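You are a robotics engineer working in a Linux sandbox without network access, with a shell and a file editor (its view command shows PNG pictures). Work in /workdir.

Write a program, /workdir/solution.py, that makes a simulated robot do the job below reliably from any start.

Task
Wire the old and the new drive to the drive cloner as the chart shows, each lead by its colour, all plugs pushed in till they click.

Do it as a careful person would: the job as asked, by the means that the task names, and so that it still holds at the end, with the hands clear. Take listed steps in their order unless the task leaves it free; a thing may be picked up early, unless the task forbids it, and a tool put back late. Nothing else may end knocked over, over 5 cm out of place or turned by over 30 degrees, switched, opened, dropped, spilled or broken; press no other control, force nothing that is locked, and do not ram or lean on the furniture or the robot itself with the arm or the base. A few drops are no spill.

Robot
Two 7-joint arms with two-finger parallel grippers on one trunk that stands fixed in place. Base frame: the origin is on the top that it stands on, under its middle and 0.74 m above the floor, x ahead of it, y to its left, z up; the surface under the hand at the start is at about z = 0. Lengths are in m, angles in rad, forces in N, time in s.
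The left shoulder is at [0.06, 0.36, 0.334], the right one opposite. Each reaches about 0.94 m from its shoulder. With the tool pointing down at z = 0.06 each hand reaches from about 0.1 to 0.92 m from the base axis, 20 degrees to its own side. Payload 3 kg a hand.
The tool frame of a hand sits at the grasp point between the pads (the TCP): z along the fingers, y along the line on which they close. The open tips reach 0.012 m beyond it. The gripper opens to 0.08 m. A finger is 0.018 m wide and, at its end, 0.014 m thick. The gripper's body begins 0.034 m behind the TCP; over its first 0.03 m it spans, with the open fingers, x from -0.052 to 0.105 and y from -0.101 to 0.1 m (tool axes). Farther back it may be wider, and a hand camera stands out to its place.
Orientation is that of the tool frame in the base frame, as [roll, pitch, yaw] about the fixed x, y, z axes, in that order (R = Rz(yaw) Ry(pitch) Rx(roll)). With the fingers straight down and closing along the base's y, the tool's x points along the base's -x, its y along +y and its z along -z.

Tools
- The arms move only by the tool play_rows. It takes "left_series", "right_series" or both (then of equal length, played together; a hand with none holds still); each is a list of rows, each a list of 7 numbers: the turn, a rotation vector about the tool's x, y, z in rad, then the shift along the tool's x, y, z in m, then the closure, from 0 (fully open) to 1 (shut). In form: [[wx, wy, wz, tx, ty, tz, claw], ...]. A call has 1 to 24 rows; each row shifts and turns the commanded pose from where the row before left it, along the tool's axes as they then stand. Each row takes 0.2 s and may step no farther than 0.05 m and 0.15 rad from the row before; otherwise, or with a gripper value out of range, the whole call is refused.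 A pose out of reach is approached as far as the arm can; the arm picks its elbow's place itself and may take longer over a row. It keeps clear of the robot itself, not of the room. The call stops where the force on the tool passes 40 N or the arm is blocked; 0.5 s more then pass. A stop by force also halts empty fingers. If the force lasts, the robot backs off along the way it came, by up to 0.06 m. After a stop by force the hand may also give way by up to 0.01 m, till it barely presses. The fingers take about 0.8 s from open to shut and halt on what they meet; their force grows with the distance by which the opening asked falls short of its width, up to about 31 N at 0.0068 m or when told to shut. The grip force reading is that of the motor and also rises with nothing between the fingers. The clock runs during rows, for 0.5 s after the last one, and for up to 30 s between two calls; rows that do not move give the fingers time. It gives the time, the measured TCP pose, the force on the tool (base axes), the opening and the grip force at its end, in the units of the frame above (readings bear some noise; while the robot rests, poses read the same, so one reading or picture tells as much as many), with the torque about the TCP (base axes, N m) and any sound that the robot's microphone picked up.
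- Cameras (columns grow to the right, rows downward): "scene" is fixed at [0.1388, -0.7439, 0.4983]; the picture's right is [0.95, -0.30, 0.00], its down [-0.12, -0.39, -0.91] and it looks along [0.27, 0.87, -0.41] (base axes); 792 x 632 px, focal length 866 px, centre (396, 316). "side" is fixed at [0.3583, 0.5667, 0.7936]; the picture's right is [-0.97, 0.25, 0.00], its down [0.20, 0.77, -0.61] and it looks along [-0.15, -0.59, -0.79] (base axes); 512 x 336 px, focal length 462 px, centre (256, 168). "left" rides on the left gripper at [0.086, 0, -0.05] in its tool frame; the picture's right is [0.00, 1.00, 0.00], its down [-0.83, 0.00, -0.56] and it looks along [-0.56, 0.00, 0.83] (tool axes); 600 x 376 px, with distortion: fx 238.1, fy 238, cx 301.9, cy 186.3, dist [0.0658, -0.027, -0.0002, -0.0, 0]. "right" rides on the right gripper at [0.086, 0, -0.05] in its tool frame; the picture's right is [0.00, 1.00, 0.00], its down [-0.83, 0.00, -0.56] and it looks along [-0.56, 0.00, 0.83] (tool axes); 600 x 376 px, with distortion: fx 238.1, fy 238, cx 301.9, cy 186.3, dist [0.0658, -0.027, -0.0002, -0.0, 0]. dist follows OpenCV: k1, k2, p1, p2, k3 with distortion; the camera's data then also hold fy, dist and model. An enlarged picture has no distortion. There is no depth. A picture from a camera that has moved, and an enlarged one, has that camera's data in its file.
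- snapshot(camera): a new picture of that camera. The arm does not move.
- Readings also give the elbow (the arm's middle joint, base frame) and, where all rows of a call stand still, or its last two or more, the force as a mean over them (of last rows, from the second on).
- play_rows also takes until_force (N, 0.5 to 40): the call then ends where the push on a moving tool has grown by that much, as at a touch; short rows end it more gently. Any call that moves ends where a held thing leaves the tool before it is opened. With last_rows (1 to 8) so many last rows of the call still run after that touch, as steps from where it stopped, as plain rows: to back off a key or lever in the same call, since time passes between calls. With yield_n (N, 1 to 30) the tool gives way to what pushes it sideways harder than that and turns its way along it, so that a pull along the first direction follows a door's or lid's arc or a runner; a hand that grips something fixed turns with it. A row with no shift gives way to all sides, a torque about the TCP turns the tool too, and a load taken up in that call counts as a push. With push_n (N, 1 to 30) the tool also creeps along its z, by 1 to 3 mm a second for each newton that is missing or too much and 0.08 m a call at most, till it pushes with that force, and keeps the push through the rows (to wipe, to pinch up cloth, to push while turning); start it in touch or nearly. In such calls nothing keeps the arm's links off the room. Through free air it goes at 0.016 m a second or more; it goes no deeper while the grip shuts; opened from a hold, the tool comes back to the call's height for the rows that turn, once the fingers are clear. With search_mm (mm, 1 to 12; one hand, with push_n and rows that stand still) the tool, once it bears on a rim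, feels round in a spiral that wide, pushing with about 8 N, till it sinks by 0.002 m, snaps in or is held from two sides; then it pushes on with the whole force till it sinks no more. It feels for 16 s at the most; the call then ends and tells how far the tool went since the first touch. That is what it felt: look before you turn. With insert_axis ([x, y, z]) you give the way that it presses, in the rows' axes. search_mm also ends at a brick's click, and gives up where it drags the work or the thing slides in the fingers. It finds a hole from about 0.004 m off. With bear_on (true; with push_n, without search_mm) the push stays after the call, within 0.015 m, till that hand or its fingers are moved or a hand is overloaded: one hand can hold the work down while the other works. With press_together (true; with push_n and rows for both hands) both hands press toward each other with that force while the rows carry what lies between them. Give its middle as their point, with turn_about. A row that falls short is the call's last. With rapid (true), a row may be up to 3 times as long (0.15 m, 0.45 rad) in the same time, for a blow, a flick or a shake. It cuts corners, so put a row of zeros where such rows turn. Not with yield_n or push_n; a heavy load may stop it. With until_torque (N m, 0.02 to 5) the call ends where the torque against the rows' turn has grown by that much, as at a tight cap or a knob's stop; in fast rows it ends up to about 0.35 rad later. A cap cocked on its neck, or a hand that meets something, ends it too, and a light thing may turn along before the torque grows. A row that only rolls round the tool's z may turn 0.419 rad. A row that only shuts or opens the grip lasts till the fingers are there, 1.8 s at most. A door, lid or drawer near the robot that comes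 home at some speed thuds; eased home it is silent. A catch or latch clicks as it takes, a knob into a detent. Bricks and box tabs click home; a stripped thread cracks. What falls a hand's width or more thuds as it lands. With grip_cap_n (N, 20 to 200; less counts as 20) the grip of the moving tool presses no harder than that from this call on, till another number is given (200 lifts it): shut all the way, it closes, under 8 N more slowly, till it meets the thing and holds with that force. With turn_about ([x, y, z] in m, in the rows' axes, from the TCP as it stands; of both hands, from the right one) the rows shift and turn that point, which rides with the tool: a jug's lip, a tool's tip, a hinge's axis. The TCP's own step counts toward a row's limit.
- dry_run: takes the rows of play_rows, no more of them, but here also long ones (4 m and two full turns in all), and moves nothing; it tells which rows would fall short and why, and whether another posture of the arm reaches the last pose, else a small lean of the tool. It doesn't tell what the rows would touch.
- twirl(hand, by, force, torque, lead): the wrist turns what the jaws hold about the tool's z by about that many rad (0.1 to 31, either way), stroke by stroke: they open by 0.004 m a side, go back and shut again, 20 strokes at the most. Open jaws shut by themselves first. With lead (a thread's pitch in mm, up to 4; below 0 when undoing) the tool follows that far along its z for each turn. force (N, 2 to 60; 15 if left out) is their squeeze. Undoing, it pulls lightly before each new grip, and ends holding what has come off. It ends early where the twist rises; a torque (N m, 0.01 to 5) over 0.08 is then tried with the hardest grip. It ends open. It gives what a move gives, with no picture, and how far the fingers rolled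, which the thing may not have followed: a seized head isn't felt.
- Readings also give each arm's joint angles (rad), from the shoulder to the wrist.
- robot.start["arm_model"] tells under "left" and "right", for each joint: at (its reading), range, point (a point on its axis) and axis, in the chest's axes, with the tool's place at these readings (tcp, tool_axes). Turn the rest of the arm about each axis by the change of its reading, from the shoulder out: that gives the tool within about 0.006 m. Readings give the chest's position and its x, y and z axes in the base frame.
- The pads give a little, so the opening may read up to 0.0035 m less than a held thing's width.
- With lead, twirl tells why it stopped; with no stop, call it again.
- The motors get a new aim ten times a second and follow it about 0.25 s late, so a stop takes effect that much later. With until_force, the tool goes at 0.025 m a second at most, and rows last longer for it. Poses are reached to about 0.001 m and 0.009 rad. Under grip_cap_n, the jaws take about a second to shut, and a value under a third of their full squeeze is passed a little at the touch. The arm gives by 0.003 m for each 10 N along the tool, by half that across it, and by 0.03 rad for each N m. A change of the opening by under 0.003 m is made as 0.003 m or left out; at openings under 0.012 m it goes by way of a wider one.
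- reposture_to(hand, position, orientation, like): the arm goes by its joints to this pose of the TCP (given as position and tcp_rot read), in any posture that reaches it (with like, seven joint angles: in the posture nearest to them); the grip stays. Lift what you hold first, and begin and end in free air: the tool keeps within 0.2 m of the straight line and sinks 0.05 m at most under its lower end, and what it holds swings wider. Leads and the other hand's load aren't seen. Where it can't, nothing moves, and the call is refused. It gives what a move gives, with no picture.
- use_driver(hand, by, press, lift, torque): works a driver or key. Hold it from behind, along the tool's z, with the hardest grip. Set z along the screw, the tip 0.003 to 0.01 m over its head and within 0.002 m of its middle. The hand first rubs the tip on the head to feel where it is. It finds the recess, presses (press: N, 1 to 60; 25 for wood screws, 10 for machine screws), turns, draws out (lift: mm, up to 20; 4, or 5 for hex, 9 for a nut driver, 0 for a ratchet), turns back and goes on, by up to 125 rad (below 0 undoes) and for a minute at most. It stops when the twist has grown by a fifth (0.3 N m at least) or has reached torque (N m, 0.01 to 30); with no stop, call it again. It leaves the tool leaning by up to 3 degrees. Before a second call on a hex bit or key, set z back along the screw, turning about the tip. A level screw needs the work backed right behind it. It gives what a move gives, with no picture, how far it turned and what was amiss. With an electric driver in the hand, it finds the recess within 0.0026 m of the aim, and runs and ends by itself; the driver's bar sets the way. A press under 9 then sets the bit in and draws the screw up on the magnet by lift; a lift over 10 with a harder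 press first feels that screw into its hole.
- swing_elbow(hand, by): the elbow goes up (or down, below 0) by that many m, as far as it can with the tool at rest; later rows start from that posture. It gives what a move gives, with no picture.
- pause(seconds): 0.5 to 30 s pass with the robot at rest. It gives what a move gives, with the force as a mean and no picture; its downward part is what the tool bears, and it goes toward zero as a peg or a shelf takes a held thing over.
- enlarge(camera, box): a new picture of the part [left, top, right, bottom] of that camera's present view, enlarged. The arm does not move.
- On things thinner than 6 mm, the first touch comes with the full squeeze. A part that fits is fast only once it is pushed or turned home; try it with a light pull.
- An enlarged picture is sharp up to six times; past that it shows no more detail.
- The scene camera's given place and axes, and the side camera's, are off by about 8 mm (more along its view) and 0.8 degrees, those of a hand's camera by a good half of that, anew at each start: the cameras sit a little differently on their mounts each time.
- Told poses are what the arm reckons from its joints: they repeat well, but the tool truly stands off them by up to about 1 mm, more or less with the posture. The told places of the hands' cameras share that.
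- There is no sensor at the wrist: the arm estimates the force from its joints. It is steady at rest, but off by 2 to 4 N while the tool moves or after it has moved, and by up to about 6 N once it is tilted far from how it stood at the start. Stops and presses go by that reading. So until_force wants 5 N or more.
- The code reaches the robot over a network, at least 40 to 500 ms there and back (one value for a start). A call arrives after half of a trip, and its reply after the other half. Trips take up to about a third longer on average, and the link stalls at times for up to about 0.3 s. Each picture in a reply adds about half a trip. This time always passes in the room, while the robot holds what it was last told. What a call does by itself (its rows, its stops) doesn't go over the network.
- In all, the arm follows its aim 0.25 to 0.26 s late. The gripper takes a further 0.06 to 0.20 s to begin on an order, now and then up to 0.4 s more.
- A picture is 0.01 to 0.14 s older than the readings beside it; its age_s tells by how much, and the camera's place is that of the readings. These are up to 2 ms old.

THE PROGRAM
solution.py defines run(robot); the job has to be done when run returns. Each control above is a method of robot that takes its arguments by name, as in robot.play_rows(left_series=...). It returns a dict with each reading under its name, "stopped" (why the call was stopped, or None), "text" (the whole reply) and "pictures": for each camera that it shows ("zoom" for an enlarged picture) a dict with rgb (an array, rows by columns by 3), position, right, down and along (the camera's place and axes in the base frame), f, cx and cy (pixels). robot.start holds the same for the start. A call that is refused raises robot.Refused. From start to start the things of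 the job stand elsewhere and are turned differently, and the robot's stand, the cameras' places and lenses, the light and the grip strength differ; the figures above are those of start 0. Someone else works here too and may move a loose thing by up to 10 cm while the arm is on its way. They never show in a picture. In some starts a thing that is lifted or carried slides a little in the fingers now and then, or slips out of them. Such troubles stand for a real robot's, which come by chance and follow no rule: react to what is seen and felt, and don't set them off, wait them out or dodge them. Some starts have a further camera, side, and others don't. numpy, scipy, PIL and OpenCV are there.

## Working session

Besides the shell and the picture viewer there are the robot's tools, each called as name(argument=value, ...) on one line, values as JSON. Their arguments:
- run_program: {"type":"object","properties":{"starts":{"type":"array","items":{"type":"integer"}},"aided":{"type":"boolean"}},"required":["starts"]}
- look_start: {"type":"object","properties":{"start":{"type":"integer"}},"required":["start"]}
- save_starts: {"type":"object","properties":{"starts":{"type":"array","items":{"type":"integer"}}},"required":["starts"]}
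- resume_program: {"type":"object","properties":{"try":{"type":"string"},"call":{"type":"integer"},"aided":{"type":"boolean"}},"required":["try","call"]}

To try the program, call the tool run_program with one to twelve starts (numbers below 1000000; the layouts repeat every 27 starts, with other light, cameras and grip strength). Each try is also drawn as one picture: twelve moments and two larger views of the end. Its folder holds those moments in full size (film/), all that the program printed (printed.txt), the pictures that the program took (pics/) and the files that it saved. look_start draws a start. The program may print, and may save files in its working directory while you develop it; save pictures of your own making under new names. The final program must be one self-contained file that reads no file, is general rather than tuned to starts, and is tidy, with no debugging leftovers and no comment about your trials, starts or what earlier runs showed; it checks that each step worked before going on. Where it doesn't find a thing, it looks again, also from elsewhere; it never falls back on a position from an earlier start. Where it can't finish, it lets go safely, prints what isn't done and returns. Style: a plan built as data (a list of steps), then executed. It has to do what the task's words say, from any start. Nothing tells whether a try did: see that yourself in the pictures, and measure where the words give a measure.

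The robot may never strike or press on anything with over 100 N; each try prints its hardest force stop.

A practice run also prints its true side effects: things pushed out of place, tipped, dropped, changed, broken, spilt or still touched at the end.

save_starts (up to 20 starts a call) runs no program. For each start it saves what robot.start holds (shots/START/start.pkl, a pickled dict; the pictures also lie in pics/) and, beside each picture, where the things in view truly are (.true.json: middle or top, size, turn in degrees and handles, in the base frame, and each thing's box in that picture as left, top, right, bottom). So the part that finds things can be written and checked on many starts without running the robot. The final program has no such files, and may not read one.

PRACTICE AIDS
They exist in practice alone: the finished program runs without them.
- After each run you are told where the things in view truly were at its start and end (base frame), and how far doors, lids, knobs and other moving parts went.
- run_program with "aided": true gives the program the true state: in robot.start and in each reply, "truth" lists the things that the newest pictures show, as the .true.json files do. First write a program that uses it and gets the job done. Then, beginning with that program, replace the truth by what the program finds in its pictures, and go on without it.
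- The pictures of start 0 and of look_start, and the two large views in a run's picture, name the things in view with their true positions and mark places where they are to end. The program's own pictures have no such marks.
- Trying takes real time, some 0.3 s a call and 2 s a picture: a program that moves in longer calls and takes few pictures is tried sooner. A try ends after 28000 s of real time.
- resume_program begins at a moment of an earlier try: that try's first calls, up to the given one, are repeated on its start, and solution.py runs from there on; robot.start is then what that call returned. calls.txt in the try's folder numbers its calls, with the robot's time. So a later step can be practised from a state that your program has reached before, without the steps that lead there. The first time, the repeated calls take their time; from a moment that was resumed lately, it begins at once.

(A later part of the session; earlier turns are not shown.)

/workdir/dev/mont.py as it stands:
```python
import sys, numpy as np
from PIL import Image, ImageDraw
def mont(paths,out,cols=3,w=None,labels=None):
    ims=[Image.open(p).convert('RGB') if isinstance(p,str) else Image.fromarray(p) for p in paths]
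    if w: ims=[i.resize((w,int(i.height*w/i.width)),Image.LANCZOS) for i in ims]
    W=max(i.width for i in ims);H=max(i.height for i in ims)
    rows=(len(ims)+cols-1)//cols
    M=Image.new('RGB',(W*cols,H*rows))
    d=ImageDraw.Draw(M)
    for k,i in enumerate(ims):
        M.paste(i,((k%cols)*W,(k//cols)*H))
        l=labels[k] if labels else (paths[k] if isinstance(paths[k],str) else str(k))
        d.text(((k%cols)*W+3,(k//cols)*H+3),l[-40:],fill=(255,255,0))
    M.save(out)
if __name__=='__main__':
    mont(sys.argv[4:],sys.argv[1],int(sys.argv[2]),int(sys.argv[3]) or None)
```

```bash
cd /workdir; cat > dev/truths.py <<'E'
import json,glob,pickle,numpy as np
for s in range(27):
    th={}
    for f in glob.glob(f'shots/{s}/pics/*.true.json'):
        for t in json.load(open(f))['things']:
            th[(t['name'],tuple(t['centre']))]=t
    d=pickle.load(open(f'shots/{s}/start.pkl','rb'))
    print(s,list(d['pictures']),d['left_position'],d['right_position'],d['chest position'], d['pictures']['left']['f'])
    print('   ',' | '.join(f"{k[0].split()[0][:3]} {t['centre'][0]:.3f},{t['centre'][1]:.3f},{t['centre'][2]:.3f} y{t.get('yaw')} t{t.get('tilt')}" for k,t in sorted(th.items()) if 'lead' not in k[0]))
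E
python3 dev/truths.py
```

```text
0 ['scene', 'right', 'left', 'side'] [0.5243, 0.1721, 0.2879] [0.498, -0.1834, 0.3174] [0.0001, 0.0003, 0.3339] 238.1
    blu 0.243,-0.170,0.005 y-107.0 t90 | blu 0.269,-0.084,0.005 y-107.0 t90 | gre 0.294,-0.027,0.005 y-107.0 t90 | gre 0.333,0.056,0.005 y-111.0 t90 | red 0.269,0.256,0.005 y-74.0 t90 | red 0.294,0.169,0.005 y-74.0 t90 | wir 0.599,-0.019,0.133 y-90.0 t0 | yel 0.258,0.120,0.005 y-87.0 t90 | yel 0.263,0.030,0.005 y-88.0 t89
1 ['scene', 'right', 'left', 'side'] [0.6644, 0.1656, 0.3767] [0.4482, -0.2855, 0.3335] [0.0001, -0.0001, 0.3338] 238.1
    blu 0.297,-0.262,0.005 y-56.0 t90 | blu 0.348,-0.337,0.005 y-56.0 t90 | gre 0.334,-0.082,0.005 y-92.0 t90 | gre 0.338,-0.168,0.005 y-93.0 t90 | red 0.353,0.188,0.005 y-75.0 t90 | red 0.377,0.101,0.005 y-75.0 t90 | wir 0.641,-0.028,0.133 y-88.0 t0 | yel 0.301,0.062,0.005 y-65.0 t90 | yel 0.337,-0.020,0.005 y-68.0 t90
2 ['scene', 'right', 'left', 'side'] [0.4874, 0.2145, 0.2786] [0.5202, -0.1726, 0.2865] [-0.0, -0.0001, 0.3339] 238.1
    blu 0.325,-0.209,0.005 y-89.0 t90 | blu 0.326,-0.299,0.005 y-89.0 t90 | gre 0.259,-0.051,0.005 y-68.0 t90 | gre 0.292,-0.135,0.005 y-68.0 t90 | red 0.254,0.281,0.005 y-58.0 t90 | red 0.302,0.205,0.005 y-58.0 t90 | wir 0.589,0.011,0.133 y-89.0 t0 | yel 0.311,0.038,0.005 y-96.0 t90 | yel 0.321,0.128,0.005 y-96.0 t90
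3 ['scene', 'right', 'left', 'side'] [0.5085, 0.2453, 0.3654] [0.6502, -0.2283, 0.3229] [-0.0001, -0.0001, 0.3341] 238.1
    blu 0.312,-0.185,0.005 y-80.0 t90 | blu 0.327,-0.273,0.005 y-80.0 t90 | gre 0.306,-0.035,0.005 y-80.0 t90 | gre 0.322,-0.123,0.005 y-80.0 t90 | red 0.320,0.214,0.005 y-96.0 t90 | red 0.330,0.303,0.005 y-96.0 t90 | wir 0.644,0.000,0.133 y-90.0 t0 | yel 0.306,0.104,0.005 y-75.0 t90 | yel 0.329,0.018,0.005 y-75.0 t90
4 ['scene', 'right', 'left', 'side'] [0.5549, 0.1863, 0.3534] [0.5636, -0.2476, 0.2971] [0.0, -0.0, 0.334] 238.1
    blu 0.255,-0.229,0.005 y-116.0 t90 | blu 0.294,-0.148,0.005 y-118.0 t88 | gre 0.270,-0.014,0.005 y-56.0 t90 | gre 0.322,-0.088,0.005 y-57.0 t90 | red 0.300,0.158,0.005 y-126.0 t90 | red 0.352,0.232,0.005 y-126.0 t90 | wir 0.640,0.018,0.133 y-88.0 t0 | yel 0.344,0.019,0.005 y-94.0 t90 | yel 0.350,0.109,0.005 y-94.0 t90
5 ['scene', 'right', 'left', 'side'] [0.5491, 0.1083, 0.3054] [0.5583, -0.3197, 0.3226] [0.0, -0.0001, 0.3342] 238.1
    blu 0.341,-0.296,0.005 y-122.0 t90 | blu 0.390,-0.221,0.005 y-122.0 t90 | gre 0.348,-0.143,0.005 y-91.0 t90 | gre 0.363,-0.079,0.005 y-99.0 t90 | red 0.317,0.119,0.005 y-117.0 t90 | red 0.357,0.200,0.005 y-117.0 t90 | wir 0.648,-0.003,0.133 y-90.0 t0 | yel 0.322,0.068,0.005 y-80.0 t90 | yel 0.338,-0.021,0.005 y-80.0 t90
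6 ['scene', 'right', 'left', 'side'] [0.6095, 0.1927, 0.2706] [0.5011, -0.3563, 0.3672] [-0.0001, -0.0, 0.3338] 238.1
    blu 0.360,-0.259,0.005 y-96.0 t90 | blu 0.369,-0.170,0.005 y-96.0 t90 | gre 0.276,-0.167,0.005 y-95.0 t90 | gre 0.284,-0.077,0.005 y-95.0 t90 | red 0.240,0.122,0.005 y-96.0 t90 | red 0.249,0.212,0.005 y-96.0 t90 | wir 0.644,-0.050,0.133 y-90.0 t0 | yel 0.339,0.080,0.005 y-79.0 t90 | yel 0.356,-0.008,0.005 y-79.0 t90
7 ['scene', 'right', 'left', 'side'] [0.5867, 0.1134, 0.303] [0.4566, -0.2377, 0.3541] [0.0, 0.0003, 0.3341] 238.1
    blu 0.340,-0.245,0.005 y-122.0 t90 | blu 0.388,-0.168,0.005 y-122.0 t90 | gre 0.320,-0.188,0.005 y-110.0 t90 | gre 0.350,-0.103,0.005 y-109.0 t90 | red 0.376,0.229,0.005 y-80.0 t90 | red 0.392,0.140,0.005 y-80.0 t90 | wir 0.644,-0.050,0.133 y-90.0 t0 | yel 0.323,-0.020,0.005 y-103.0 t90 | yel 0.343,0.068,0.005 y-103.0 t90
8 ['scene', 'right', 'left', 'side'] [0.4579, 0.243, 0.375] [0.4629, -0.1464, 0.3239] [-0.0001, 0.0001, 0.334] 238.1
    blu 0.177,-0.069,0.005 y-65.0 t88 | blu 0.212,-0.148,0.005 y-63.0 t90 | gre 0.293,-0.010,0.005 y-85.0 t90 | gre 0.299,-0.100,0.005 y-86.0 t90 | red 0.218,0.104,0.006 y-99.0 t87 | red 0.233,0.193,0.005 y-100.0 t90 | wir 0.594,-0.014,0.133 y-89.0 t0 | yel 0.300,0.038,0.005 y-102.0 t90 | yel 0.319,0.126,0.005 y-102.0 t90
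9 ['scene', 'right', 'left', 'side'] [0.647, 0.1861, 0.3363] [0.483, -0.2831, 0.2975] [0.0001, 0.0001, 0.3341] 238.1
    blu 0.372,-0.310,0.005 y-58.0 t90 | blu 0.420,-0.386,0.005 y-58.0 t90 | gre 0.371,-0.045,0.005 y-75.0 t90 | gre 0.393,-0.132,0.005 y-75.0 t90 | red 0.369,0.021,0.005 y-101.0 t90 | red 0.386,0.109,0.005 y-101.0 t90 | wir 0.640,-0.033,0.133 y-91.0 t0 | yel 0.263,-0.050,0.005 y-114.0 t90 | yel 0.300,0.032,0.005 y-114.0 t90
10 ['scene', 'right', 'left', 'side'] [0.618, 0.2659, 0.3455] [0.5898, -0.1826, 0.3603] [0.0, 0.0001, 0.3341] 238.1
    blu 0.356,-0.109,0.005 y-77.0 t90 | blu 0.375,-0.197,0.005 y-77.0 t90 | gre 0.288,-0.044,0.005 y-88.0 t90 | gre 0.290,-0.133,0.005 y-88.0 t90 | red 0.312,0.295,0.005 y-78.0 t90 | red 0.331,0.207,0.005 y-78.0 t90 | wir 0.646,-0.001,0.133 y-90.0 t0 | yel 0.370,0.012,0.005 y-90.0 t90 | yel 0.370,0.102,0.005 y-90.0 t90
11 ['scene', 'right', 'left', 'side'] [0.6842, 0.1062, 0.2822] [0.4416, -0.3399, 0.3367] [-0.0, -0.0, 0.334] 238.1
    blu 0.366,-0.110,0.005 y-76.0 t90 | blu 0.387,-0.198,0.005 y-76.0 t90 | gre 0.267,-0.160,0.005 y-100.0 t89 | gre 0.289,-0.074,0.005 y-102.0 t88 | red 0.370,0.173,0.005 y-117.0 t90 | red 0.411,0.253,0.005 y-117.0 t90 | wir 0.644,-0.050,0.133 y-90.0 t0 | yel 0.263,0.059,0.005 y-58.0 t90 | yel 0.310,-0.017,0.005 y-58.0 t90
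12 ['scene', 'right', 'left', 'side'] [0.4799, 0.0705, 0.3778] [0.5118, -0.3032, 0.331] [0.0, 0.0001, 0.334] 238.1
    blu 0.362,-0.243,0.005 y-92.0 t90 | blu 0.366,-0.153,0.005 y-92.0 t90 | gre 0.280,-0.175,0.006 y-111.0 t88 | gre 0.313,-0.091,0.005 y-111.0 t90 | red 0.341,0.224,0.005 y-79.0 t90 | red 0.358,0.136,0.005 y-79.0 t90 | wir 0.647,-0.043,0.133 y-89.0 t0 | yel 0.348,0.060,0.005 y-70.0 t90 | yel 0.379,-0.025,0.005 y-70.0 t90
13 ['scene', 'right', 'left', 'side'] [0.4594, 0.3329, 0.3062] [0.6023, -0.1315, 0.2715] [0.0002, 0.0001, 0.334] 238.1
    blu 0.258,-0.116,0.005 y-125.0 t90 | blu 0.283,-0.028,0.005 y-122.0 t90 | gre 0.307,0.022,0.005 y-93.0 t90 | gre 0.318,0.108,0.005 y-90.0 t90 | red 0.380,0.231,0.005 y-96.0 t90 | red 0.390,0.321,0.005 y-96.0 t90 | wir 0.644,0.050,0.133 y-90.0 t0 | yel 0.383,0.025,0.005 y-90.0 t90 | yel 0.387,0.115,0.005 y-88.0 t90
14 ['scene', 'right', 'left', 'side'] [0.5568, 0.0613, 0.2858] [0.4926, -0.3652, 0.3464] [-0.0, 0.0001, 0.3339] 238.1
    blu 0.278,-0.137,0.005 y-83.0 t90 | blu 0.288,-0.227,0.005 y-83.0 t90 | gre 0.336,-0.112,0.005 y-91.0 t90 | gre 0.338,-0.022,0.005 y-91.0 t90 | red 0.262,0.242,0.005 y-66.0 t90 | red 0.299,0.160,0.005 y-66.0 t90 | wir 0.598,-0.038,0.133 y-90.0 t0 | yel 0.244,0.053,0.005 y-75.0 t90 | yel 0.267,-0.034,0.005 y-75.0 t90
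15 ['scene', 'right', 'left', 'side'] [0.6518, 0.1185, 0.3532] [0.5808, -0.2984, 0.3666] [-0.0001, 0.0, 0.3338] 238.1
    blu 0.321,-0.318,0.005 y-119.0 t90 | blu 0.365,-0.239,0.005 y-119.0 t90 | gre 0.335,-0.109,0.005 y-100.0 t90 | gre 0.351,-0.020,0.005 y-97.0 t90 | red 0.356,0.121,0.005 y-65.0 t90 | red 0.394,0.040,0.005 y-65.0 t90 | wir 0.644,-0.050,0.133 y-90.0 t0 | yel 0.269,-0.026,0.006 y-118.0 t88 | yel 0.313,0.054,0.006 y-118.0 t88
16 ['scene', 'right', 'left', 'side'] [0.6289, 0.1904, 0.2711] [0.524, -0.3675, 0.2979] [-0.0001, -0.0002, 0.3338] 238.1
    blu 0.313,-0.243,0.005 y-128.0 t90 | blu 0.368,-0.172,0.005 y-128.0 t90 | gre 0.286,-0.149,0.005 y-106.0 t88 | gre 0.297,-0.064,0.005 y-107.0 t90 | lea 0.494,-0.750,0.133 y-90.0 t0 | red 0.202,0.106,0.005 y-122.0 t90 | red 0.250,0.182,0.005 y-122.0 t90 | wir 0.640,-0.032,0.133 y-90.0 t0 | yel 0.313,0.078,0.005 y-81.0 t90 | yel 0.315,-0.002,0.005 y-80.0 t90
17 ['scene', 'right', 'left', 'side'] [0.4888, 0.1599, 0.3228] [0.5915, -0.3396, 0.3011] [-0.0001, 0.0, 0.3338] 238.1
    blu 0.370,-0.265,0.005 y-85.0 t90 | blu 0.378,-0.354,0.005 y-85.0 t90 | gre 0.294,-0.151,0.005 y-94.0 t90 | gre 0.301,-0.061,0.006 y-94.0 t87 | red 0.323,0.148,0.005 y-57.0 t90 | red 0.372,0.072,0.005 y-57.0 t90 | wir 0.643,-0.058,0.133 y-89.0 t0 | yel 0.379,-0.035,0.005 y-88.0 t90 | yel 0.382,-0.125,0.005 y-88.0 t90
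18 ['scene', 'right', 'left', 'side'] [0.5277, 0.2507, 0.3567] [0.5772, -0.2538, 0.3348] [0.0001, 0.0001, 0.3339] 238.1
    blu 0.351,-0.285,0.005 y-109.0 t90 | blu 0.380,-0.200,0.005 y-109.0 t90 | gre 0.364,-0.050,0.005 y-92.0 t90 | gre 0.368,0.040,0.005 y-92.0 t90 | red 0.374,0.140,0.005 y-103.0 t90 | red 0.394,0.228,0.005 y-103.0 t90 | wir 0.646,-0.016,0.133 y-89.0 t0 | yel 0.286,0.130,0.005 y-75.0 t90 | yel 0.309,0.043,0.005 y-75.0 t90
19 ['scene', 'right', 'left', 'side'] [0.5416, 0.1309, 0.2829] [0.4679, -0.2925, 0.3327] [0.0001, 0.0001, 0.3339] 238.1
    blu 0.335,-0.260,0.005 y-69.0 t90 | blu 0.367,-0.344,0.005 y-69.0 t90 | gre 0.252,-0.071,0.005 y-55.0 t90 | gre 0.303,-0.144,0.005 y-55.0 t90 | red 0.384,0.282,0.005 y-87.0 t90 | red 0.388,0.192,0.005 y-87.0 t90 | wir 0.643,-0.053,0.133 y-90.0 t0 | yel 0.317,-0.014,0.005 y-95.0 t90 | yel 0.325,0.076,0.005 y-95.0 t90
20 ['scene', 'right', 'left', 'side'] [0.5576, 0.1796, 0.3649] [0.5521, -0.3898, 0.3768] [0.0001, 0.0001, 0.3341] 238.1
    blu 0.346,-0.288,0.005 y-72.0 t90 | blu 0.374,-0.374,0.005 y-72.0 t90 | gre 0.386,-0.122,0.005 y-95.0 t90 | gre 0.394,-0.033,0.005 y-95.0 t90 | red 0.327,0.198,0.005 y-124.0 t90 | red 0.378,0.272,0.005 y-124.0 t90 | wir 0.648,-0.052,0.133 y-90.0 t0 | yel 0.303,-0.008,0.005 y-123.0 t90 | yel 0.353,0.068,0.005 y-123.0 t90
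21 ['scene', 'right', 'left', 'side'] [0.5149, 0.1729, 0.3272] [0.4442, -0.3145, 0.2871] [0.0, 0.0, 0.334] 238.1
    blu 0.338,-0.301,0.005 y-115.0 t90 | blu 0.376,-0.220,0.005 y-115.0 t90 | gre 0.264,-0.140,0.005 y-97.0 t90 | gre 0.276,-0.051,0.005 y-97.0 t90 | red 0.233,0.114,0.005 y-112.0 t90 | red 0.266,0.198,0.005 y-112.0 t90 | red 0.230,-0.565,0.013 y-90.0 t0 | wir 0.637,-0.065,0.133 y-91.0 t0 | yel 0.367,-0.023,0.005 y-97.0 t90 | yel 0.378,0.067,0.005 y-97.0 t90
22 ['scene', 'right', 'left', 'side'] [0.5442, 0.114, 0.3537] [0.4983, -0.3548, 0.3501] [0.0, -0.0001, 0.334] 238.1
    blu 0.363,-0.305,0.005 y-61.0 t90 | blu 0.406,-0.384,0.005 y-61.0 t90 | gre 0.254,-0.157,0.005 y-123.0 t90 | gre 0.304,-0.082,0.005 y-123.0 t90 | red 0.325,0.216,0.005 y-71.0 t90 | red 0.354,0.131,0.005 y-71.0 t90 | wir 0.644,-0.050,0.133 y-90.0 t0 | yel 0.330,-0.024,0.005 y-92.0 t90 | yel 0.333,0.066,0.005 y-92.0 t90
23 ['scene', 'right', 'left', 'side'] [0.5302, 0.1739, 0.2775] [0.439, -0.3474, 0.335] [0.0, 0.0001, 0.3339] 238.1
    blu 0.262,-0.228,0.005 y-92.0 t90 | blu 0.266,-0.138,0.005 y-92.0 t90 | gre 0.371,-0.146,0.005 y-103.0 t90 | gre 0.391,-0.058,0.005 y-103.0 t90 | red 0.243,0.120,0.005 y-108.0 t90 | red 0.271,0.206,0.005 y-108.0 t90 | red 0.230,-0.565,0.013 y-90.0 t0 | wir 0.635,-0.036,0.133 y-88.0 t0 | yel 0.283,-0.023,0.005 y-109.0 t90 | yel 0.311,0.063,0.005 y-109.0 t90
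24 ['scene', 'right', 'left', 'side'] [0.5742, 0.3349, 0.2752] [0.48, -0.0709, 0.3762] [0.0001, -0.0, 0.334] 238.1
    blu 0.343,-0.147,0.005 y-69.0 t90 | blu 0.376,-0.231,0.005 y-69.0 t90 | gre 0.312,0.037,0.005 y-88.0 t90 | gre 0.314,-0.053,0.005 y-88.0 t90 | red 0.344,0.235,0.005 y-88.0 t90 | red 0.349,0.146,0.005 y-86.0 t90 | wir 0.645,0.052,0.133 y-90.0 t0 | yel 0.277,0.177,0.005 y-81.0 t88 | yel 0.290,0.083,0.005 y-83.0 t90
25 ['scene', 'right', 'left', 'side'] [0.5472, 0.128, 0.3472] [0.5528, -0.3461, 0.2911] [-0.0002, -0.0, 0.3341] 238.1
    blu 0.337,-0.236,0.005 y-104.0 t90 | blu 0.359,-0.149,0.005 y-104.0 t90 | gre 0.291,-0.174,0.005 y-106.0 t89 | gre 0.317,-0.088,0.005 y-108.0 t90 | red 0.345,0.162,0.005 y-122.0 t90 | red 0.393,0.239,0.005 y-122.0 t90 | wir 0.636,-0.032,0.133 y-90.0 t0 | yel 0.330,-0.013,0.005 y-93.0 t90 | yel 0.336,0.077,0.005 y-93.0 t90
26 ['scene', 'right', 'left', 'side'] [0.596, 0.1903, 0.3] [0.5323, -0.3752, 0.2938] [-0.0002, -0.0, 0.334] 238.1
    blu 0.330,-0.376,0.005 y-113.0 t90 | blu 0.365,-0.293,0.005 y-113.0 t90 | gre 0.305,-0.187,0.005 y-109.0 t90 | gre 0.335,-0.102,0.005 y-109.0 t90 | lea 0.494,-0.750,0.133 y-90.0 t0 | red 0.221,0.101,0.005 y-112.0 t90 | red 0.255,0.185,0.005 y-112.0 t90 | wir 0.647,-0.090,0.133 y-90.0 t0 | yel 0.337,0.082,0.005 y-62.0 t90 | yel 0.380,0.003,0.005 y-62.0 t90
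```

```bash
cd /workdir; cat > dev/lib0.py <<'E'
import numpy as np, pickle
from scipy.spatial.transform import Rotation as Rot
DOWN=np.array([[-1.,0,0],[0,1,0],[0,0,-1]])
def tool(yaw=0,lean=0,roll=0):
    return Rot.from_euler('z',yaw,degrees=True).as_matrix()@Rot.from_euler('x',roll,degrees=True).as_matrix()@Rot.from_euler('y',-lean,degrees=True).as_matrix()@DOWN
class Bot:
    def __init__(s,robot):
        s.r=robot; s.last=robot.start; s.claw={'left':0.,'right':0.}; s.n=0
    def pose(s,h):
        return np.array(s.last[h+'_position']),Rot.from_euler('xyz',s.last[h+'_tcp_rot']).as_matrix()
    def rows(s,h,p,R,step=0.04,claw=None):
        p0,R0=s.pose(h)
        if claw is not None: s.claw[h]=claw
        w=Rot.from_matrix(R0.T@R).as_rotvec()
        n=int(max(1,np.ceil(np.linalg.norm(p-p0)/step),np.ceil(np.linalg.norm(w)/0.14)))
        out=[];Rc=R0
        for i in range(n):
            out.append([*map(float,w/n),*map(float,Rc.T@(p-p0)/n),s.claw[h]])
            Rc=Rc@Rot.from_rotvec(w/n).as_matrix()
        return out
    def go(s,h,p,R,step=0.04,claw=None,**k):
        p=np.array(p,float)
        rows=s.rows(h,p,R,step,claw)
        for i in range(0,len(rows),24):
            s.last=s.r.play_rows(**{h+'_series':rows[i:i+24]},**k)
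            if s.last['stopped']: break
        q,Q=s.pose(h)
        print(h,'go',p.round(4),'->',q.round(4),'rot err',np.degrees(Rot.from_matrix(R.T@Q).as_rotvec()).round(2),s.last['stopped'],s.last[h+'_contact_force'],s.last[h+'_joint angles'],list(s.last['pictures']))
        return s.last
    def save(s,name,rep):
        pickle.dump(dict(rep),open(name+'.pkl','wb'))
E
cat dev/lib0.py > solution.py; cat >> solution.py <<'E'
def run(robot):
    b=Bot(robot)
    r=b.go('left',[0.33,0.17,0.25],tool()); print(r['text'])
    r=b.go('right',[0.33,-0.17,0.25],tool())
    b.save('a',robot.snapshot(camera='left'))
    b.save('b',robot.snapshot(camera='right'))
    r=b.go('right',[0.33,-0.3,0.25],tool())
    for i,y in enumerate([0.14,0.0,-0.13]):
        if y<-0.1:
            b.go('left',[0.33,0.3,0.25],tool())
            h='right'
        else: h='left'
        b.go(h,[0.35,y,0.1],tool(0,25))
        b.save(f'c{i}',robot.snapshot(camera=h))
        r=robot.enlarge(camera=h,box=[150,94,450,282]); print(r['text'], {k:v for k,v in r['pictures']['zoom'].items() if k!='rgb'}, r['pictures']['zoom']['rgb'].shape)
        b.save(f'd{i}',r)
    r=robot.enlarge(camera=h,box=[250,150,350,250]); print({k:v for k,v in r['pictures']['zoom'].items() if k!='rgb'}, r['pictures']['zoom']['rgb'].shape)
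    r=robot.enlarge(camera=h,box=[0,0,600,376]); print({k:v for k,v in r['pictures']['zoom'].items() if k!='rgb'}, r['pictures']['zoom']['rgb'].shape)
    r=robot.enlarge(camera=h,box=[250,150,300,180]); print({k:v for k,v in r['pictures']['zoom'].items() if k!='rgb'}, r['pictures']['zoom']['rgb'].shape)
    r=robot.enlarge(camera='scene',box=[280,250,660,630]); print({k:v for k,v in r['pictures']['zoom'].items() if k!='rgb'}, r['pictures']['zoom']['rgb'].shape)
E
```

```text
(no output)
```

run_program(starts=[0], aided=true)

```text
start 0: the program ran to its end; ended at 24 s after 19 calls; force stops 0; side effects: none; picture: runs/003_start0/film.png
truly, at the start (base frame, m): yellow power lead middle [0.168, 0.071, 0.004]; yellow plug middle [0.258, 0.12, 0.005], turned -87.0 degrees; yellow plug middle [0.263, 0.03, 0.005], turned -88.0 degrees; red data lead middle [0.192, 0.187, 0.003]; red plug middle [0.269, 0.256, 0.005], turned -74.0 degrees; red plug middle [0.294, 0.169, 0.005], turned -74.0 degrees; blue data lead middle [0.168, -0.1, 0.003]; blue plug middle [0.269, -0.084, 0.005], turned -107.0 degrees; blue plug middle [0.243, -0.17, 0.005], turned -107.0 degrees; green power lead middle [0.227, 0.046, 0.003]; green plug middle [0.333, 0.056, 0.005], turned -111.0 degrees; green plug middle [0.294, -0.027, 0.005], turned -107.0 degrees; wiring chart middle [0.599, -0.019, 0.133], turned -90.0 degrees
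truly, at the end (base frame, m): yellow power lead middle [0.168, 0.071, 0.004]; yellow plug middle [0.258, 0.12, 0.005], turned -87.0 degrees; yellow plug middle [0.263, 0.03, 0.005], turned -88.0 degrees; red data lead middle [0.192, 0.187, 0.003]; red plug middle [0.269, 0.256, 0.005], turned -74.0 degrees; red plug middle [0.294, 0.169, 0.005], turned -74.0 degrees; blue data lead middle [0.168, -0.1, 0.003]; blue plug middle [0.269, -0.084, 0.005], turned -107.0 degrees; blue plug middle [0.243, -0.17, 0.005], turned -107.0 degrees; green power lead middle [0.227, 0.046, 0.003]; green plug middle [0.333, 0.056, 0.005], turned -111.0 degrees; green plug middle [0.294, -0.027, 0.005], turned -107.0 degrees; wiring chart middle [0.599, -0.019, 0.133], turned -90.0 degrees; red scrap tray middle [0.18, -0.515, 0.013], turned -90.0 degrees
497 0.1393 0.1001] rot err [-0.   -0.21  0.19] None [0.1, -0.8, -2.8] [-0.951, -0.428, 1.691, 2.972, -0.49, -0.229, 1.314] []
2.02 times; it has an f, cx and cy of its own {'position': array([0.2493, 0.1399, 0.1109]), 'right': array([3.8e-03, 1.0e+00, 6.0e-04]), 'down': array([ 0.5107, -0.0024,  0.8597]), 'along': array([ 0.8597, -0.0029, -0.5107]), 'f': 481.1, 'cx': 303.6, 'cy': 184.8, 'age_s': 0.093} (377, 600, 3)
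left go [0.35 0.   0.1 ] -> [ 3.505e-01 -3.000e-04  1.002e-01] rot err [-0.05  0.02 -0.19] None [-0.3, -0.3, -0.8] [-1.108, -0.414, 2.089, 2.649, -0.356, 0.059, 1.417] []
2.02 times; it has an f, cx and cy of its own {'position': array([0.2497, 0.0003, 0.1108]), 'right': array([ 0.    ,  1.    , -0.0036]), 'down': array([0.5119, 0.0032, 0.859 ]), 'along': array([ 0.859 , -0.0019, -0.5119]), 'f': 481.1, 'cx': 303.6, 'cy': 184.8, 'age_s': 0.112} (377, 600, 3)
left go [0.33 0.3  0.25] -> [0.3315 0.3012 0.2504] rot err [ 0.21  0.34 -0.02] None [-0.3, 0.9, -0.7] [0.136, -0.806, 0.087, 2.991, 0.082, 0.96, 0.148] []
right go [ 0.35 -0.13  0.1 ] -> [ 0.351  -0.1306  0.1005] rot err [ 0.31  0.19 -0.02] None [2.4, -1.5, 0.6] [-1.141, -0.3, 2.222, 2.901, 0.86, -0.202, 0.262] []
2.02 times; it has an f, cx and cy of its own {'position': array([ 0.2517, -0.1308,  0.1087]), 'right': array([ 5.0e-04,  1.0e+00, -3.9e-03]), 'down': array([0.516 , 0.0032, 0.8566]), 'along': array([ 0.8566, -0.0024, -0.516 ]), 'f': 481.1, 'cx': 303.6, 'cy': 184.8, 'age_s': 0.12} (377, 600, 3)
{'position': array([ 0.2517, -0.1308,  0.1086]), 'right': array([ 5.0e-04,  1.0e+00, -4.1e-03]), 'down': array([0.5159, 0.0033, 0.8567]), 'along': array([ 0.8567, -0.0025, -0.5159]), 'f': 899.0, 'cx': 307.0, 'cy': 136.9, 'age_s': 0.095} (377, 600, 3)
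{'position': array([ 0.2517, -0.1308,  0.1086]), 'right': array([ 5.0e-04,  1.0e+00, -4.1e-03]), 'down': array([0.5159, 0.0033, 0.8567]), 'along': array([ 0.8567, -0.0025, -0.5159]), 'f': 241.9, 'cx': 302.2, 'cy': 186.2, 'age_s': 0.092} (377, 600, 3)
{'position': array([ 0.2517, -0.1308,  0.1086]), 'right': array([ 5.0e-04,  1.0e+00, -4.1e-03]), 'down': array([0.5159, 0.0033, 0.8567]), 'along': array([ 0.8567, -0.0025, -0.5159]), 'f': 2869.1, 'cx': 623.0, 'cy': 444.9, 'age_s': 0.097} (377, 600, 3)
{'position': array([ 0.1388, -0.7439,  0.4983]), 'right': array([ 0.9541, -0.2995,  0.    ]), 'down': array([-0.1235, -0.3934, -0.9111]), 'along': array([ 0.2729,  0.8692, -0.4123]), 'f': 1440.3, 'cx': 272.9, 'cy': 109.8, 'age_s': 0.118} (632, 792, 3)
```

```bash
cd /workdir; ls -R runs/003_start0 | head -80; cat runs/003_start0/calls.txt | cut -c1-150; head -c 2500 runs/003_start0/printed.txt; python3 dev/mont.py dev/m1.png 3 0 $(ls runs/003_start0/pics/*.png | grep -v 000_ | head -9)
```

```text
runs/003_start0:
a.pkl
b.pkl
c0.pkl
c1.pkl
c2.pkl
calls.txt
d0.pkl
d1.pkl
d2.pkl
film
film.png
pics
printed.txt
solution.py

runs/003_start0/film:
00_0s.png
01_0s.png
02_7s.png
03_7s.png
04_12s.png
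05_12s.png
06_18s.png
07_18s.png
08_23s.png
09_23s.png
10_24s.png
11_24s.png

runs/003_start0/pics:
000_left.json
000_left.png
000_right.json
000_right.png
000_scene.json
000_scene.png
000_side.json
000_side.png
003_left.json
003_left.png
004_right.json
004_right.png
008_left.json
008_left.png
009_zoom.json
009_zoom.png
012_left.json
012_left.png
013_zoom.json
013_zoom.png
017_right.json
017_right.png
018_zoom.json
018_zoom.png
019_zoom.json
019_zoom.png
020_zoom.json
020_zoom.png
022_zoom.json
022_zoom.png
023_zoom.json
023_zoom.png
1 1.8 s play_rows
2 3.7 s play_rows
3 4.2 s snapshot
4 4.9 s snapshot
5 6.8 s play_rows
6 9.3 s play_rows
7 9.8 s snapshot
8 10.4 s enlarge
9 12.3 s play_rows
10 12.8 s snapshot
11 13.4 s enlarge
12 17.5 s play_rows
13 20.4 s play_rows
14 20.8 s snapshot
15 21.5 s enlarge
16 22.1 s enlarge
17 22.7 s enlarge
18 23.4 s enlarge
19 24.0 s enlarge
left go [0.33 0.17 0.25] -> [0.3294 0.1709 0.2491] rot err [ 0.03 -0.23  0.02] None [0.4, -0.8, 0.0] [0.403, -0.595, 0.23, 2.859, 0.166, 0.867, 0.487] []
clock: 1.8
left_position: [0.3294, 0.1709, 0.2491]
left_tcp_rot: [-3.141, 0.004, -3.142]
left_contact_force: [0.4, -0.8, 0.0]
left_ft_torque: [0.26, 0.06, 0.15]
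left_width: 0.08
left_grip_force: 0.1
left_joint angles: [0.403, -0.595, 0.23, 2.859, 0.166, 0.867, 0.487]
left_elbow: [-0.049, 0.3861, 0.6409]
right_position: [0.498, -0.1834, 0.3173]
right_tcp_rot: [3.141, 0.0, 3.142]
right_contact_force: [0.0, 0.0, 0.9]
right_ft_torque: [0.12, 0.01, -0.05]
right_width: 0.08
right_grip_force: 0.0
right_joint angles: [0.262, -0.208, 0.117, 2.342, 0.028, 1.007, 0.36]
right_elbow: [0.0721, -0.3472, 0.6598]
left joints allow a turn about the tool's z of: [5.061, -2.269]
chest position: [0.0001, 0.0003, 0.3339]
chest axes: [[1.0, 0.0, 0.0], [0.0, 1.0, 0.0], [0.0, 0.0, 1.0]]
right go [ 0.33 -0.17  0.25] -> [ 0.33   -0.1706  0.2493] rot err [ 0.03 -0.17 -0.02] None [1.4, -0.3, -0.2] [0.401, -0.593, 0.23, 2.857, 0.164, 0.867, 0.487] []
right go [ 0.33 -0.3   0.25] -> [ 0.3292 -0.2996  0.2502] rot err [-0.21  0.   -0.09] None [2.2, -0.6, 1.6] [0.213, -0.817, 0.007, 3.0, 0.01, 0.956, 0.209] []
left go [0.35 0.14 0.1 ] -> [0.3497 0.1393 0.1001] rot err [-0.   -0.21  0.19] None [0.1, -0.8, -2.8] [-0.951, -0.428, 1.691, 2.972, -0.49, -0.229, 1.314] []
2.02 times; it has an f, cx and cy of its own {'position': array([0.2493, 0.1399, 0.1109]), 'right': array([3.8e-03, 1.0e+00, 6.0e-04]), 'down': array([ 0.5107, -0.0024,  0.8597]), 'along': array([ 0.8597, -0.0029, -0.5107]), 'f': 481.1, 'cx': 303.6, 'cy': 184.8, 'age_s': 0.093} (377, 600, 3)
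left go [0.35 0.   0.1 ] -> [ 3.505e-01 -3.000e-04  1.002e-01] rot err [-0.05  0.02 -0.19] None [-0.3, -0.3, -0.8] [-1.108, -0.414, 2.089, 2.649, -0.356, 0.059, 1.417] []
2.02 times; it has an f, cx and cy of its own {'position': array([0.2497, 0.0003, 0.1108]), 'right': array([ 0.    ,  1.    , -0.0036]), 'down': array([0.5119, 0.0032, 0.859 ]), 'along': array([ 0.859 , -0.0019, -0.5119]), 'f': 481.1, 'cx': 303.6, 'cy': 184.8, 'age_s': 0.112} (377, 600, 3)
left go [0.33 0.3  0.25] -> [0.3315 0.3012 0.2504] rot err [ 0.21  0.34 -0.02] None [-0.3, 0.9, -0.7] [0.136, -0.806, 0.087, 2.991, 0.082, 0.96, 0.148] []
right go [ 0.35 -0.13  0.1 ] -> [ 0.351  -0.1306  0.1005] rot err [ 0.31  0.19 -0.02] None [2.4, -1.5, 0.6] [-1.141, -0.3, 2.222, 2.901, 0.86, -0.202, 0.262] []
2.02 times; it has an 
```

View /workdir/dev/m1.png

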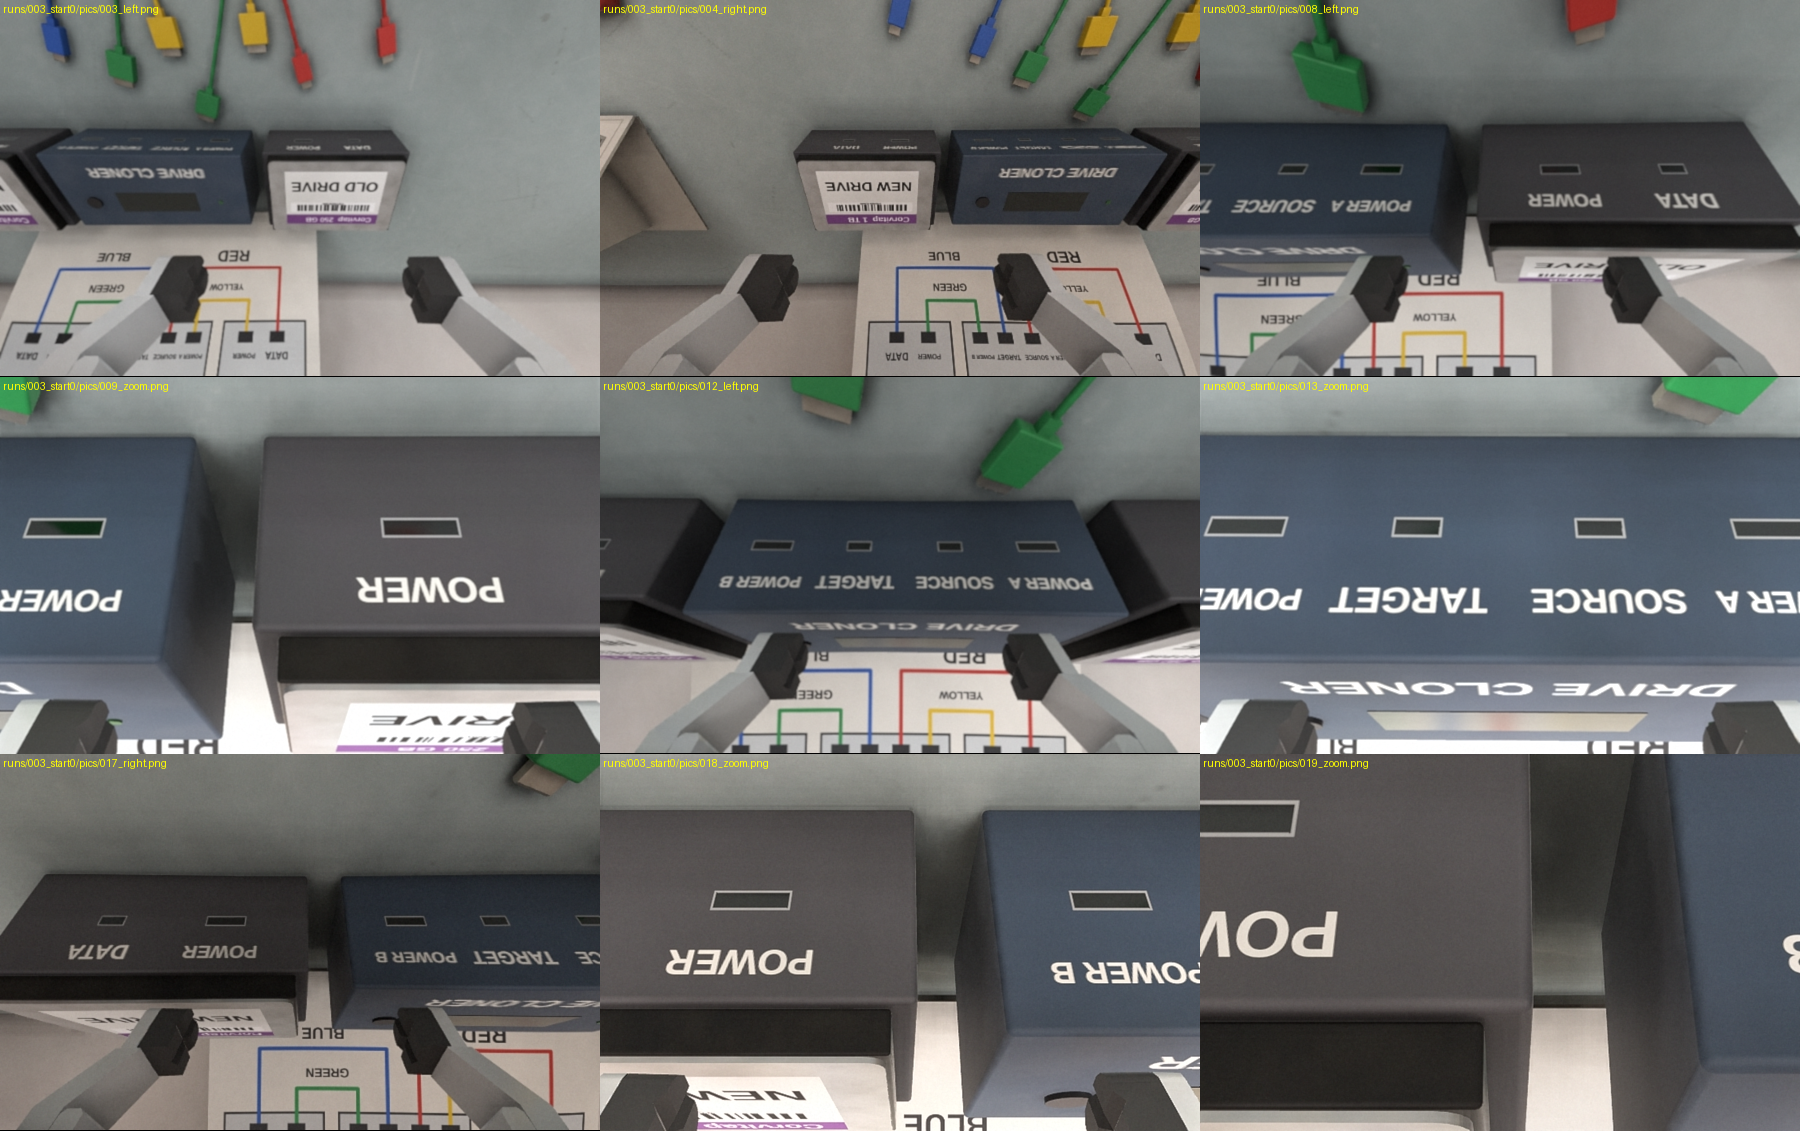

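View /workdir/runs/003_start0/film.png

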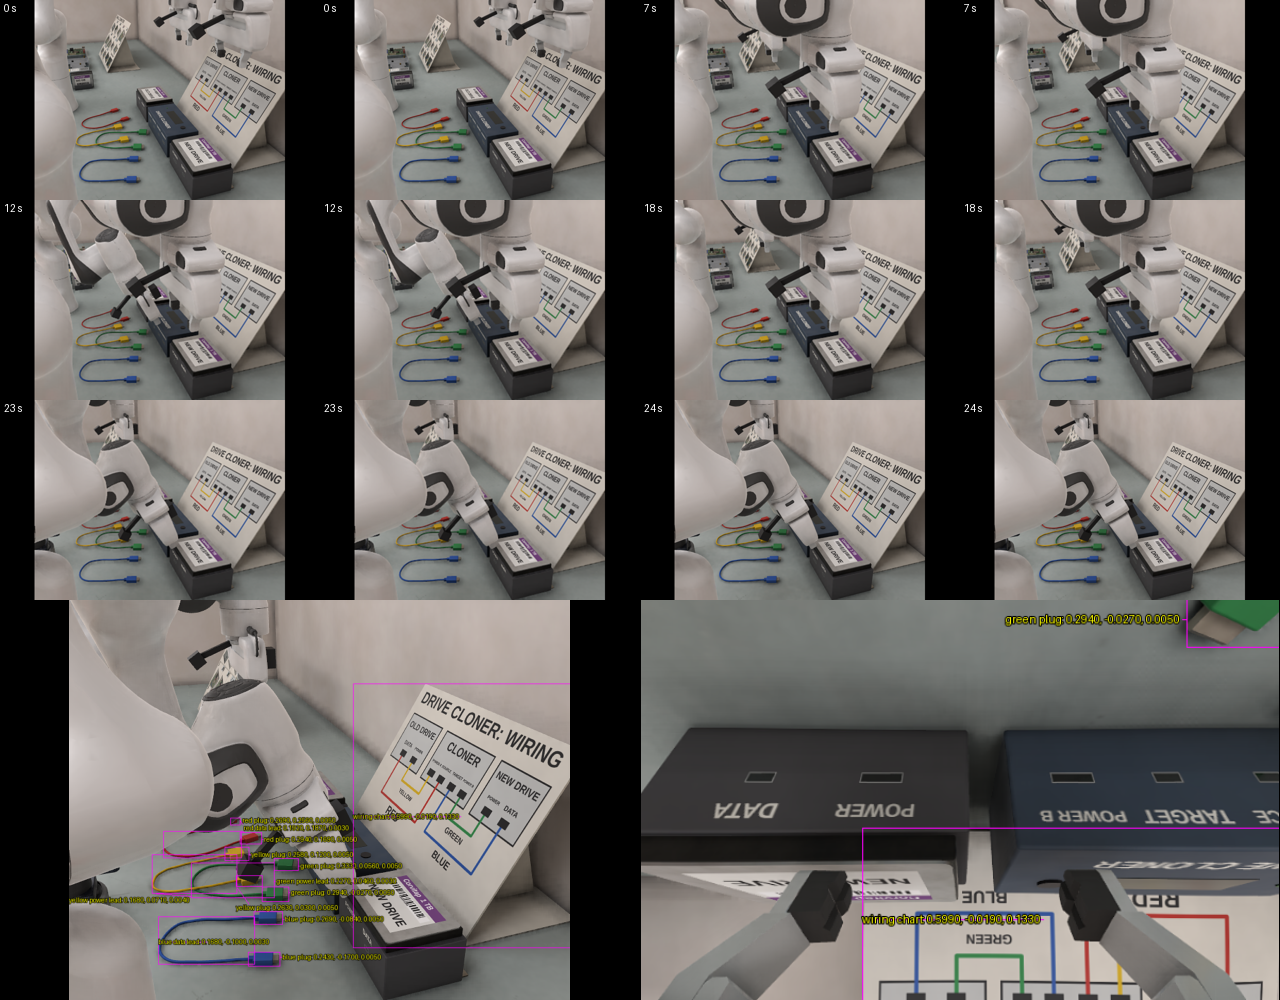

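```bash
cd /workdir; cat dev/lib0.py > solution.py; cat >> solution.py <<'E'
def zoom(b,h,name,pt,w):
    s=b.r.snapshot(camera=h); c=s['pictures'][h]
    d=np.array(pt)-c['position']; u=c['cx']+c['f']*d@c['right']/(d@c['along']); v=c['cy']+c['f']*d@c['down']/(d@c['along'])
    hh=w*376/600
    box=[int(u-w/2),int(v-hh/2),int(u+w/2),int(v+hh/2)]
    r=b.r.enlarge(camera=h,box=box); print(name,box,r['text'][:100]); b.save(name,r); b.save(name+'s',s)
def run(robot):
    b=Bot(robot)
    b.go('left',[0.45,0.45,0.3],tool())
    h='right'
    b.go(h,[0.33,-0.17,0.25],tool())
    for nm,box in [('f0',[125,240,245,335]),('f1',[370,240,490,335])]:
        b.save(nm,robot.enlarge(camera=h,box=box))
    b.go(h,[0.33,-0.1,0.06],tool())
    zoom(b,h,'p0',[0.294,-0.027,0.005],140)
    b.go(h,[0.30,-0.084,0.045],tool(-17,0))
    zoom(b,h,'p1',[0.269,-0.084,0.005],140)
    b.go(h,[0.26,-0.17,0.1],tool(0,0))
    b.go(h,[0.24,-0.15,0.1],tool(70,0))
    b.go(h,[0.24,-0.15,0.04],tool(70,0))
    zoom(b,h,'p2',[0.243,-0.17,0.005],160)
    b.go(h,[0.24,-0.15,0.15],tool(70,0))
    b.go(h,[0.3,-0.15,0.15],tool(0,0),claw=1)
    b.go(h,[0.3,-0.15,0.15],tool(0,0),claw=1)
    b.save('f2',robot.enlarge(camera=h,box=[240,240,360,335]))
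    for lean in (0,10,20):
        for z in (0.043,0.02):
            b.go(h,[0.30,-0.14,z],tool(0,lean))
            print('probe',lean,z)
            b.go(h,[0.36,-0.14,z],tool(0,lean),step=0.003,until_force=6)
            robot.snapshot(camera='scene')
            b.go(h,[0.30,-0.14,z],tool(0,lean))
E
```

```text
(no output)
```

run_program(starts=[0], aided=true)

```text
start 0: the program ran to its end; ended at 70 s after 43 calls; force stops 0; side effects: none; picture: runs/004_start0/film.png
truly, at the start (base frame, m): yellow power lead middle [0.168, 0.071, 0.004]; yellow plug middle [0.258, 0.12, 0.005], turned -87.0 degrees; yellow plug middle [0.263, 0.03, 0.005], turned -88.0 degrees; red data lead middle [0.192, 0.187, 0.003]; red plug middle [0.269, 0.256, 0.005], turned -74.0 degrees; red plug middle [0.294, 0.169, 0.005], turned -74.0 degrees; blue data lead middle [0.168, -0.1, 0.003]; blue plug middle [0.269, -0.084, 0.005], turned -107.0 degrees; blue plug middle [0.243, -0.17, 0.005], turned -107.0 degrees; green power lead middle [0.227, 0.046, 0.003]; green plug middle [0.333, 0.056, 0.005], turned -111.0 degrees; green plug middle [0.294, -0.027, 0.005], turned -107.0 degrees; wiring chart middle [0.599, -0.019, 0.133], turned -90.0 degrees
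truly, at the end (base frame, m): yellow power lead middle [0.168, 0.071, 0.004]; yellow plug middle [0.258, 0.12, 0.005], turned -87.0 degrees; yellow plug middle [0.263, 0.03, 0.005], turned -88.0 degrees; red data lead middle [0.192, 0.187, 0.003]; red plug middle [0.269, 0.256, 0.005], turned -74.0 degrees; red plug middle [0.294, 0.169, 0.005], turned -74.0 degrees; blue data lead middle [0.168, -0.1, 0.003]; blue plug middle [0.269, -0.084, 0.005], turned -107.0 degrees; blue plug middle [0.243, -0.17, 0.005], turned -107.0 degrees; green power lead middle [0.227, 0.046, 0.003]; green plug middle [0.333, 0.056, 0.005], turned -111.0 degrees; green plug middle [0.294, -0.027, 0.005], turned -107.0 degrees; wiring chart middle [0.599, -0.019, 0.133], turned -90.0 degrees; red scrap tray middle [0.18, -0.515, 0.013], turned -90.0 degrees
43
right go [ 0.36  -0.14   0.043] -> [ 0.3538 -0.1394  0.0426] rot err [-0.26 -0.03  0.02] stopped in row 21 (right hand): the force on the tool changed by as much as was asked; the commanded pose now lies on the row's line, as far along as the tool got [0.4, -1.5, -0.2] [-0.925, -0.873, 2.012, 2.686, 1.688, 0.602, -0.391] []
right go [ 0.3   -0.14   0.043] -> [ 0.3002 -0.1407  0.0434] rot err [ 0.09 -0.2  -0.03] None [0.2, -2.0, -1.4] [-0.742, -0.794, 2.019, 2.791, 1.728, 0.529, -0.305] []
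right go [ 0.3  -0.14  0.02] -> [ 0.2996 -0.1395  0.0197] rot err [ 0.09 -0.08 -0.03] None [1.7, 1.6, -1.1] [-0.812, -0.862, 2.115, 2.745, 1.834, 0.553, -0.361] []
probe 10 0.02
right go [ 0.36 -0.14  0.02] -> [ 0.3246 -0.1391  0.0198] rot err [ 0.09 -0.2  -0.03] stopped in row 11 (right hand): the force on the tool changed by as much as was asked; the commanded pose now lies on the row's line, as far along as the tool got [-1.7, -2.0, -0.3] [-0.883, -0.904, 2.101, 2.704, 1.81, 0.586, -0.394] []
right go [ 0.3  -0.14  0.02] -> [ 0.2999 -0.1409  0.02  ] rot err [-0.09  0.32  0.03] None [0.7, 0.1, -1.3] [-0.812, -0.862, 2.11, 2.749, 1.833, 0.562, -0.367] []
right go [ 0.3   -0.14   0.043] -> [ 0.3    -0.139   0.0439] rot err [-0.08  0.    0.03] None [1.9, -1.5, -0.6] [-0.74, -0.799, 2.136, 2.768, 1.974, 0.33, -0.422] []
probe 20 0.043
right go [ 0.36  -0.14   0.043] -> [ 0.3523 -0.1399  0.043 ] rot err [-0.08  0.    0.03] stopped in row 20 (right hand): the force on the tool changed by as much as was asked; the commanded pose now lies on the row's line, as far along as the tool got [-0.4, -0.5, -0.7] [-0.904, -0.869, 2.108, 2.683, 1.929, 0.398, -0.511] []
right go [ 0.3   -0.14   0.043] -> [ 0.3002 -0.1396  0.0431] rot err [-0.21 -0.11 -0.02] None [1.7, 0.1, -1.4] [-0.75, -0.794, 2.145, 2.765, 1.986, 0.319, -0.438] []
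right go [ 0.3  -0.14  0.02] -> [ 0.2998 -0.1406  0.0196] rot err [-0.1  -0.11 -0.02] None [-0.2, -3.5, 0.0] [-0.888, -0.805, 2.264, 2.702, 2.131, 0.281, -0.588] []
probe 20 0.02
right go [ 0.36 -0.14  0.02] -> [ 0.3386 -0.14    0.0204] rot err [ 0.42  0.   -0.19] stopped in row 16 (right hand): the force on the tool changed by as much as was asked; the commanded pose now lies on the row's line, as far along as the tool got [0.7, -1.0, 4.1] [-0.988, -0.848, 2.232, 2.648, 2.044, 0.323, -0.602] []
right go [ 0.3  -0.14  0.02] -> [ 0.3002 -0.1401  0.0191] rot err [-0.22  0.29 -0.03] None [0.1, -1.2, 0.2] [-0.885, -0.806, 2.258, 2.704, 2.121, 0.291, -0.579] []
```

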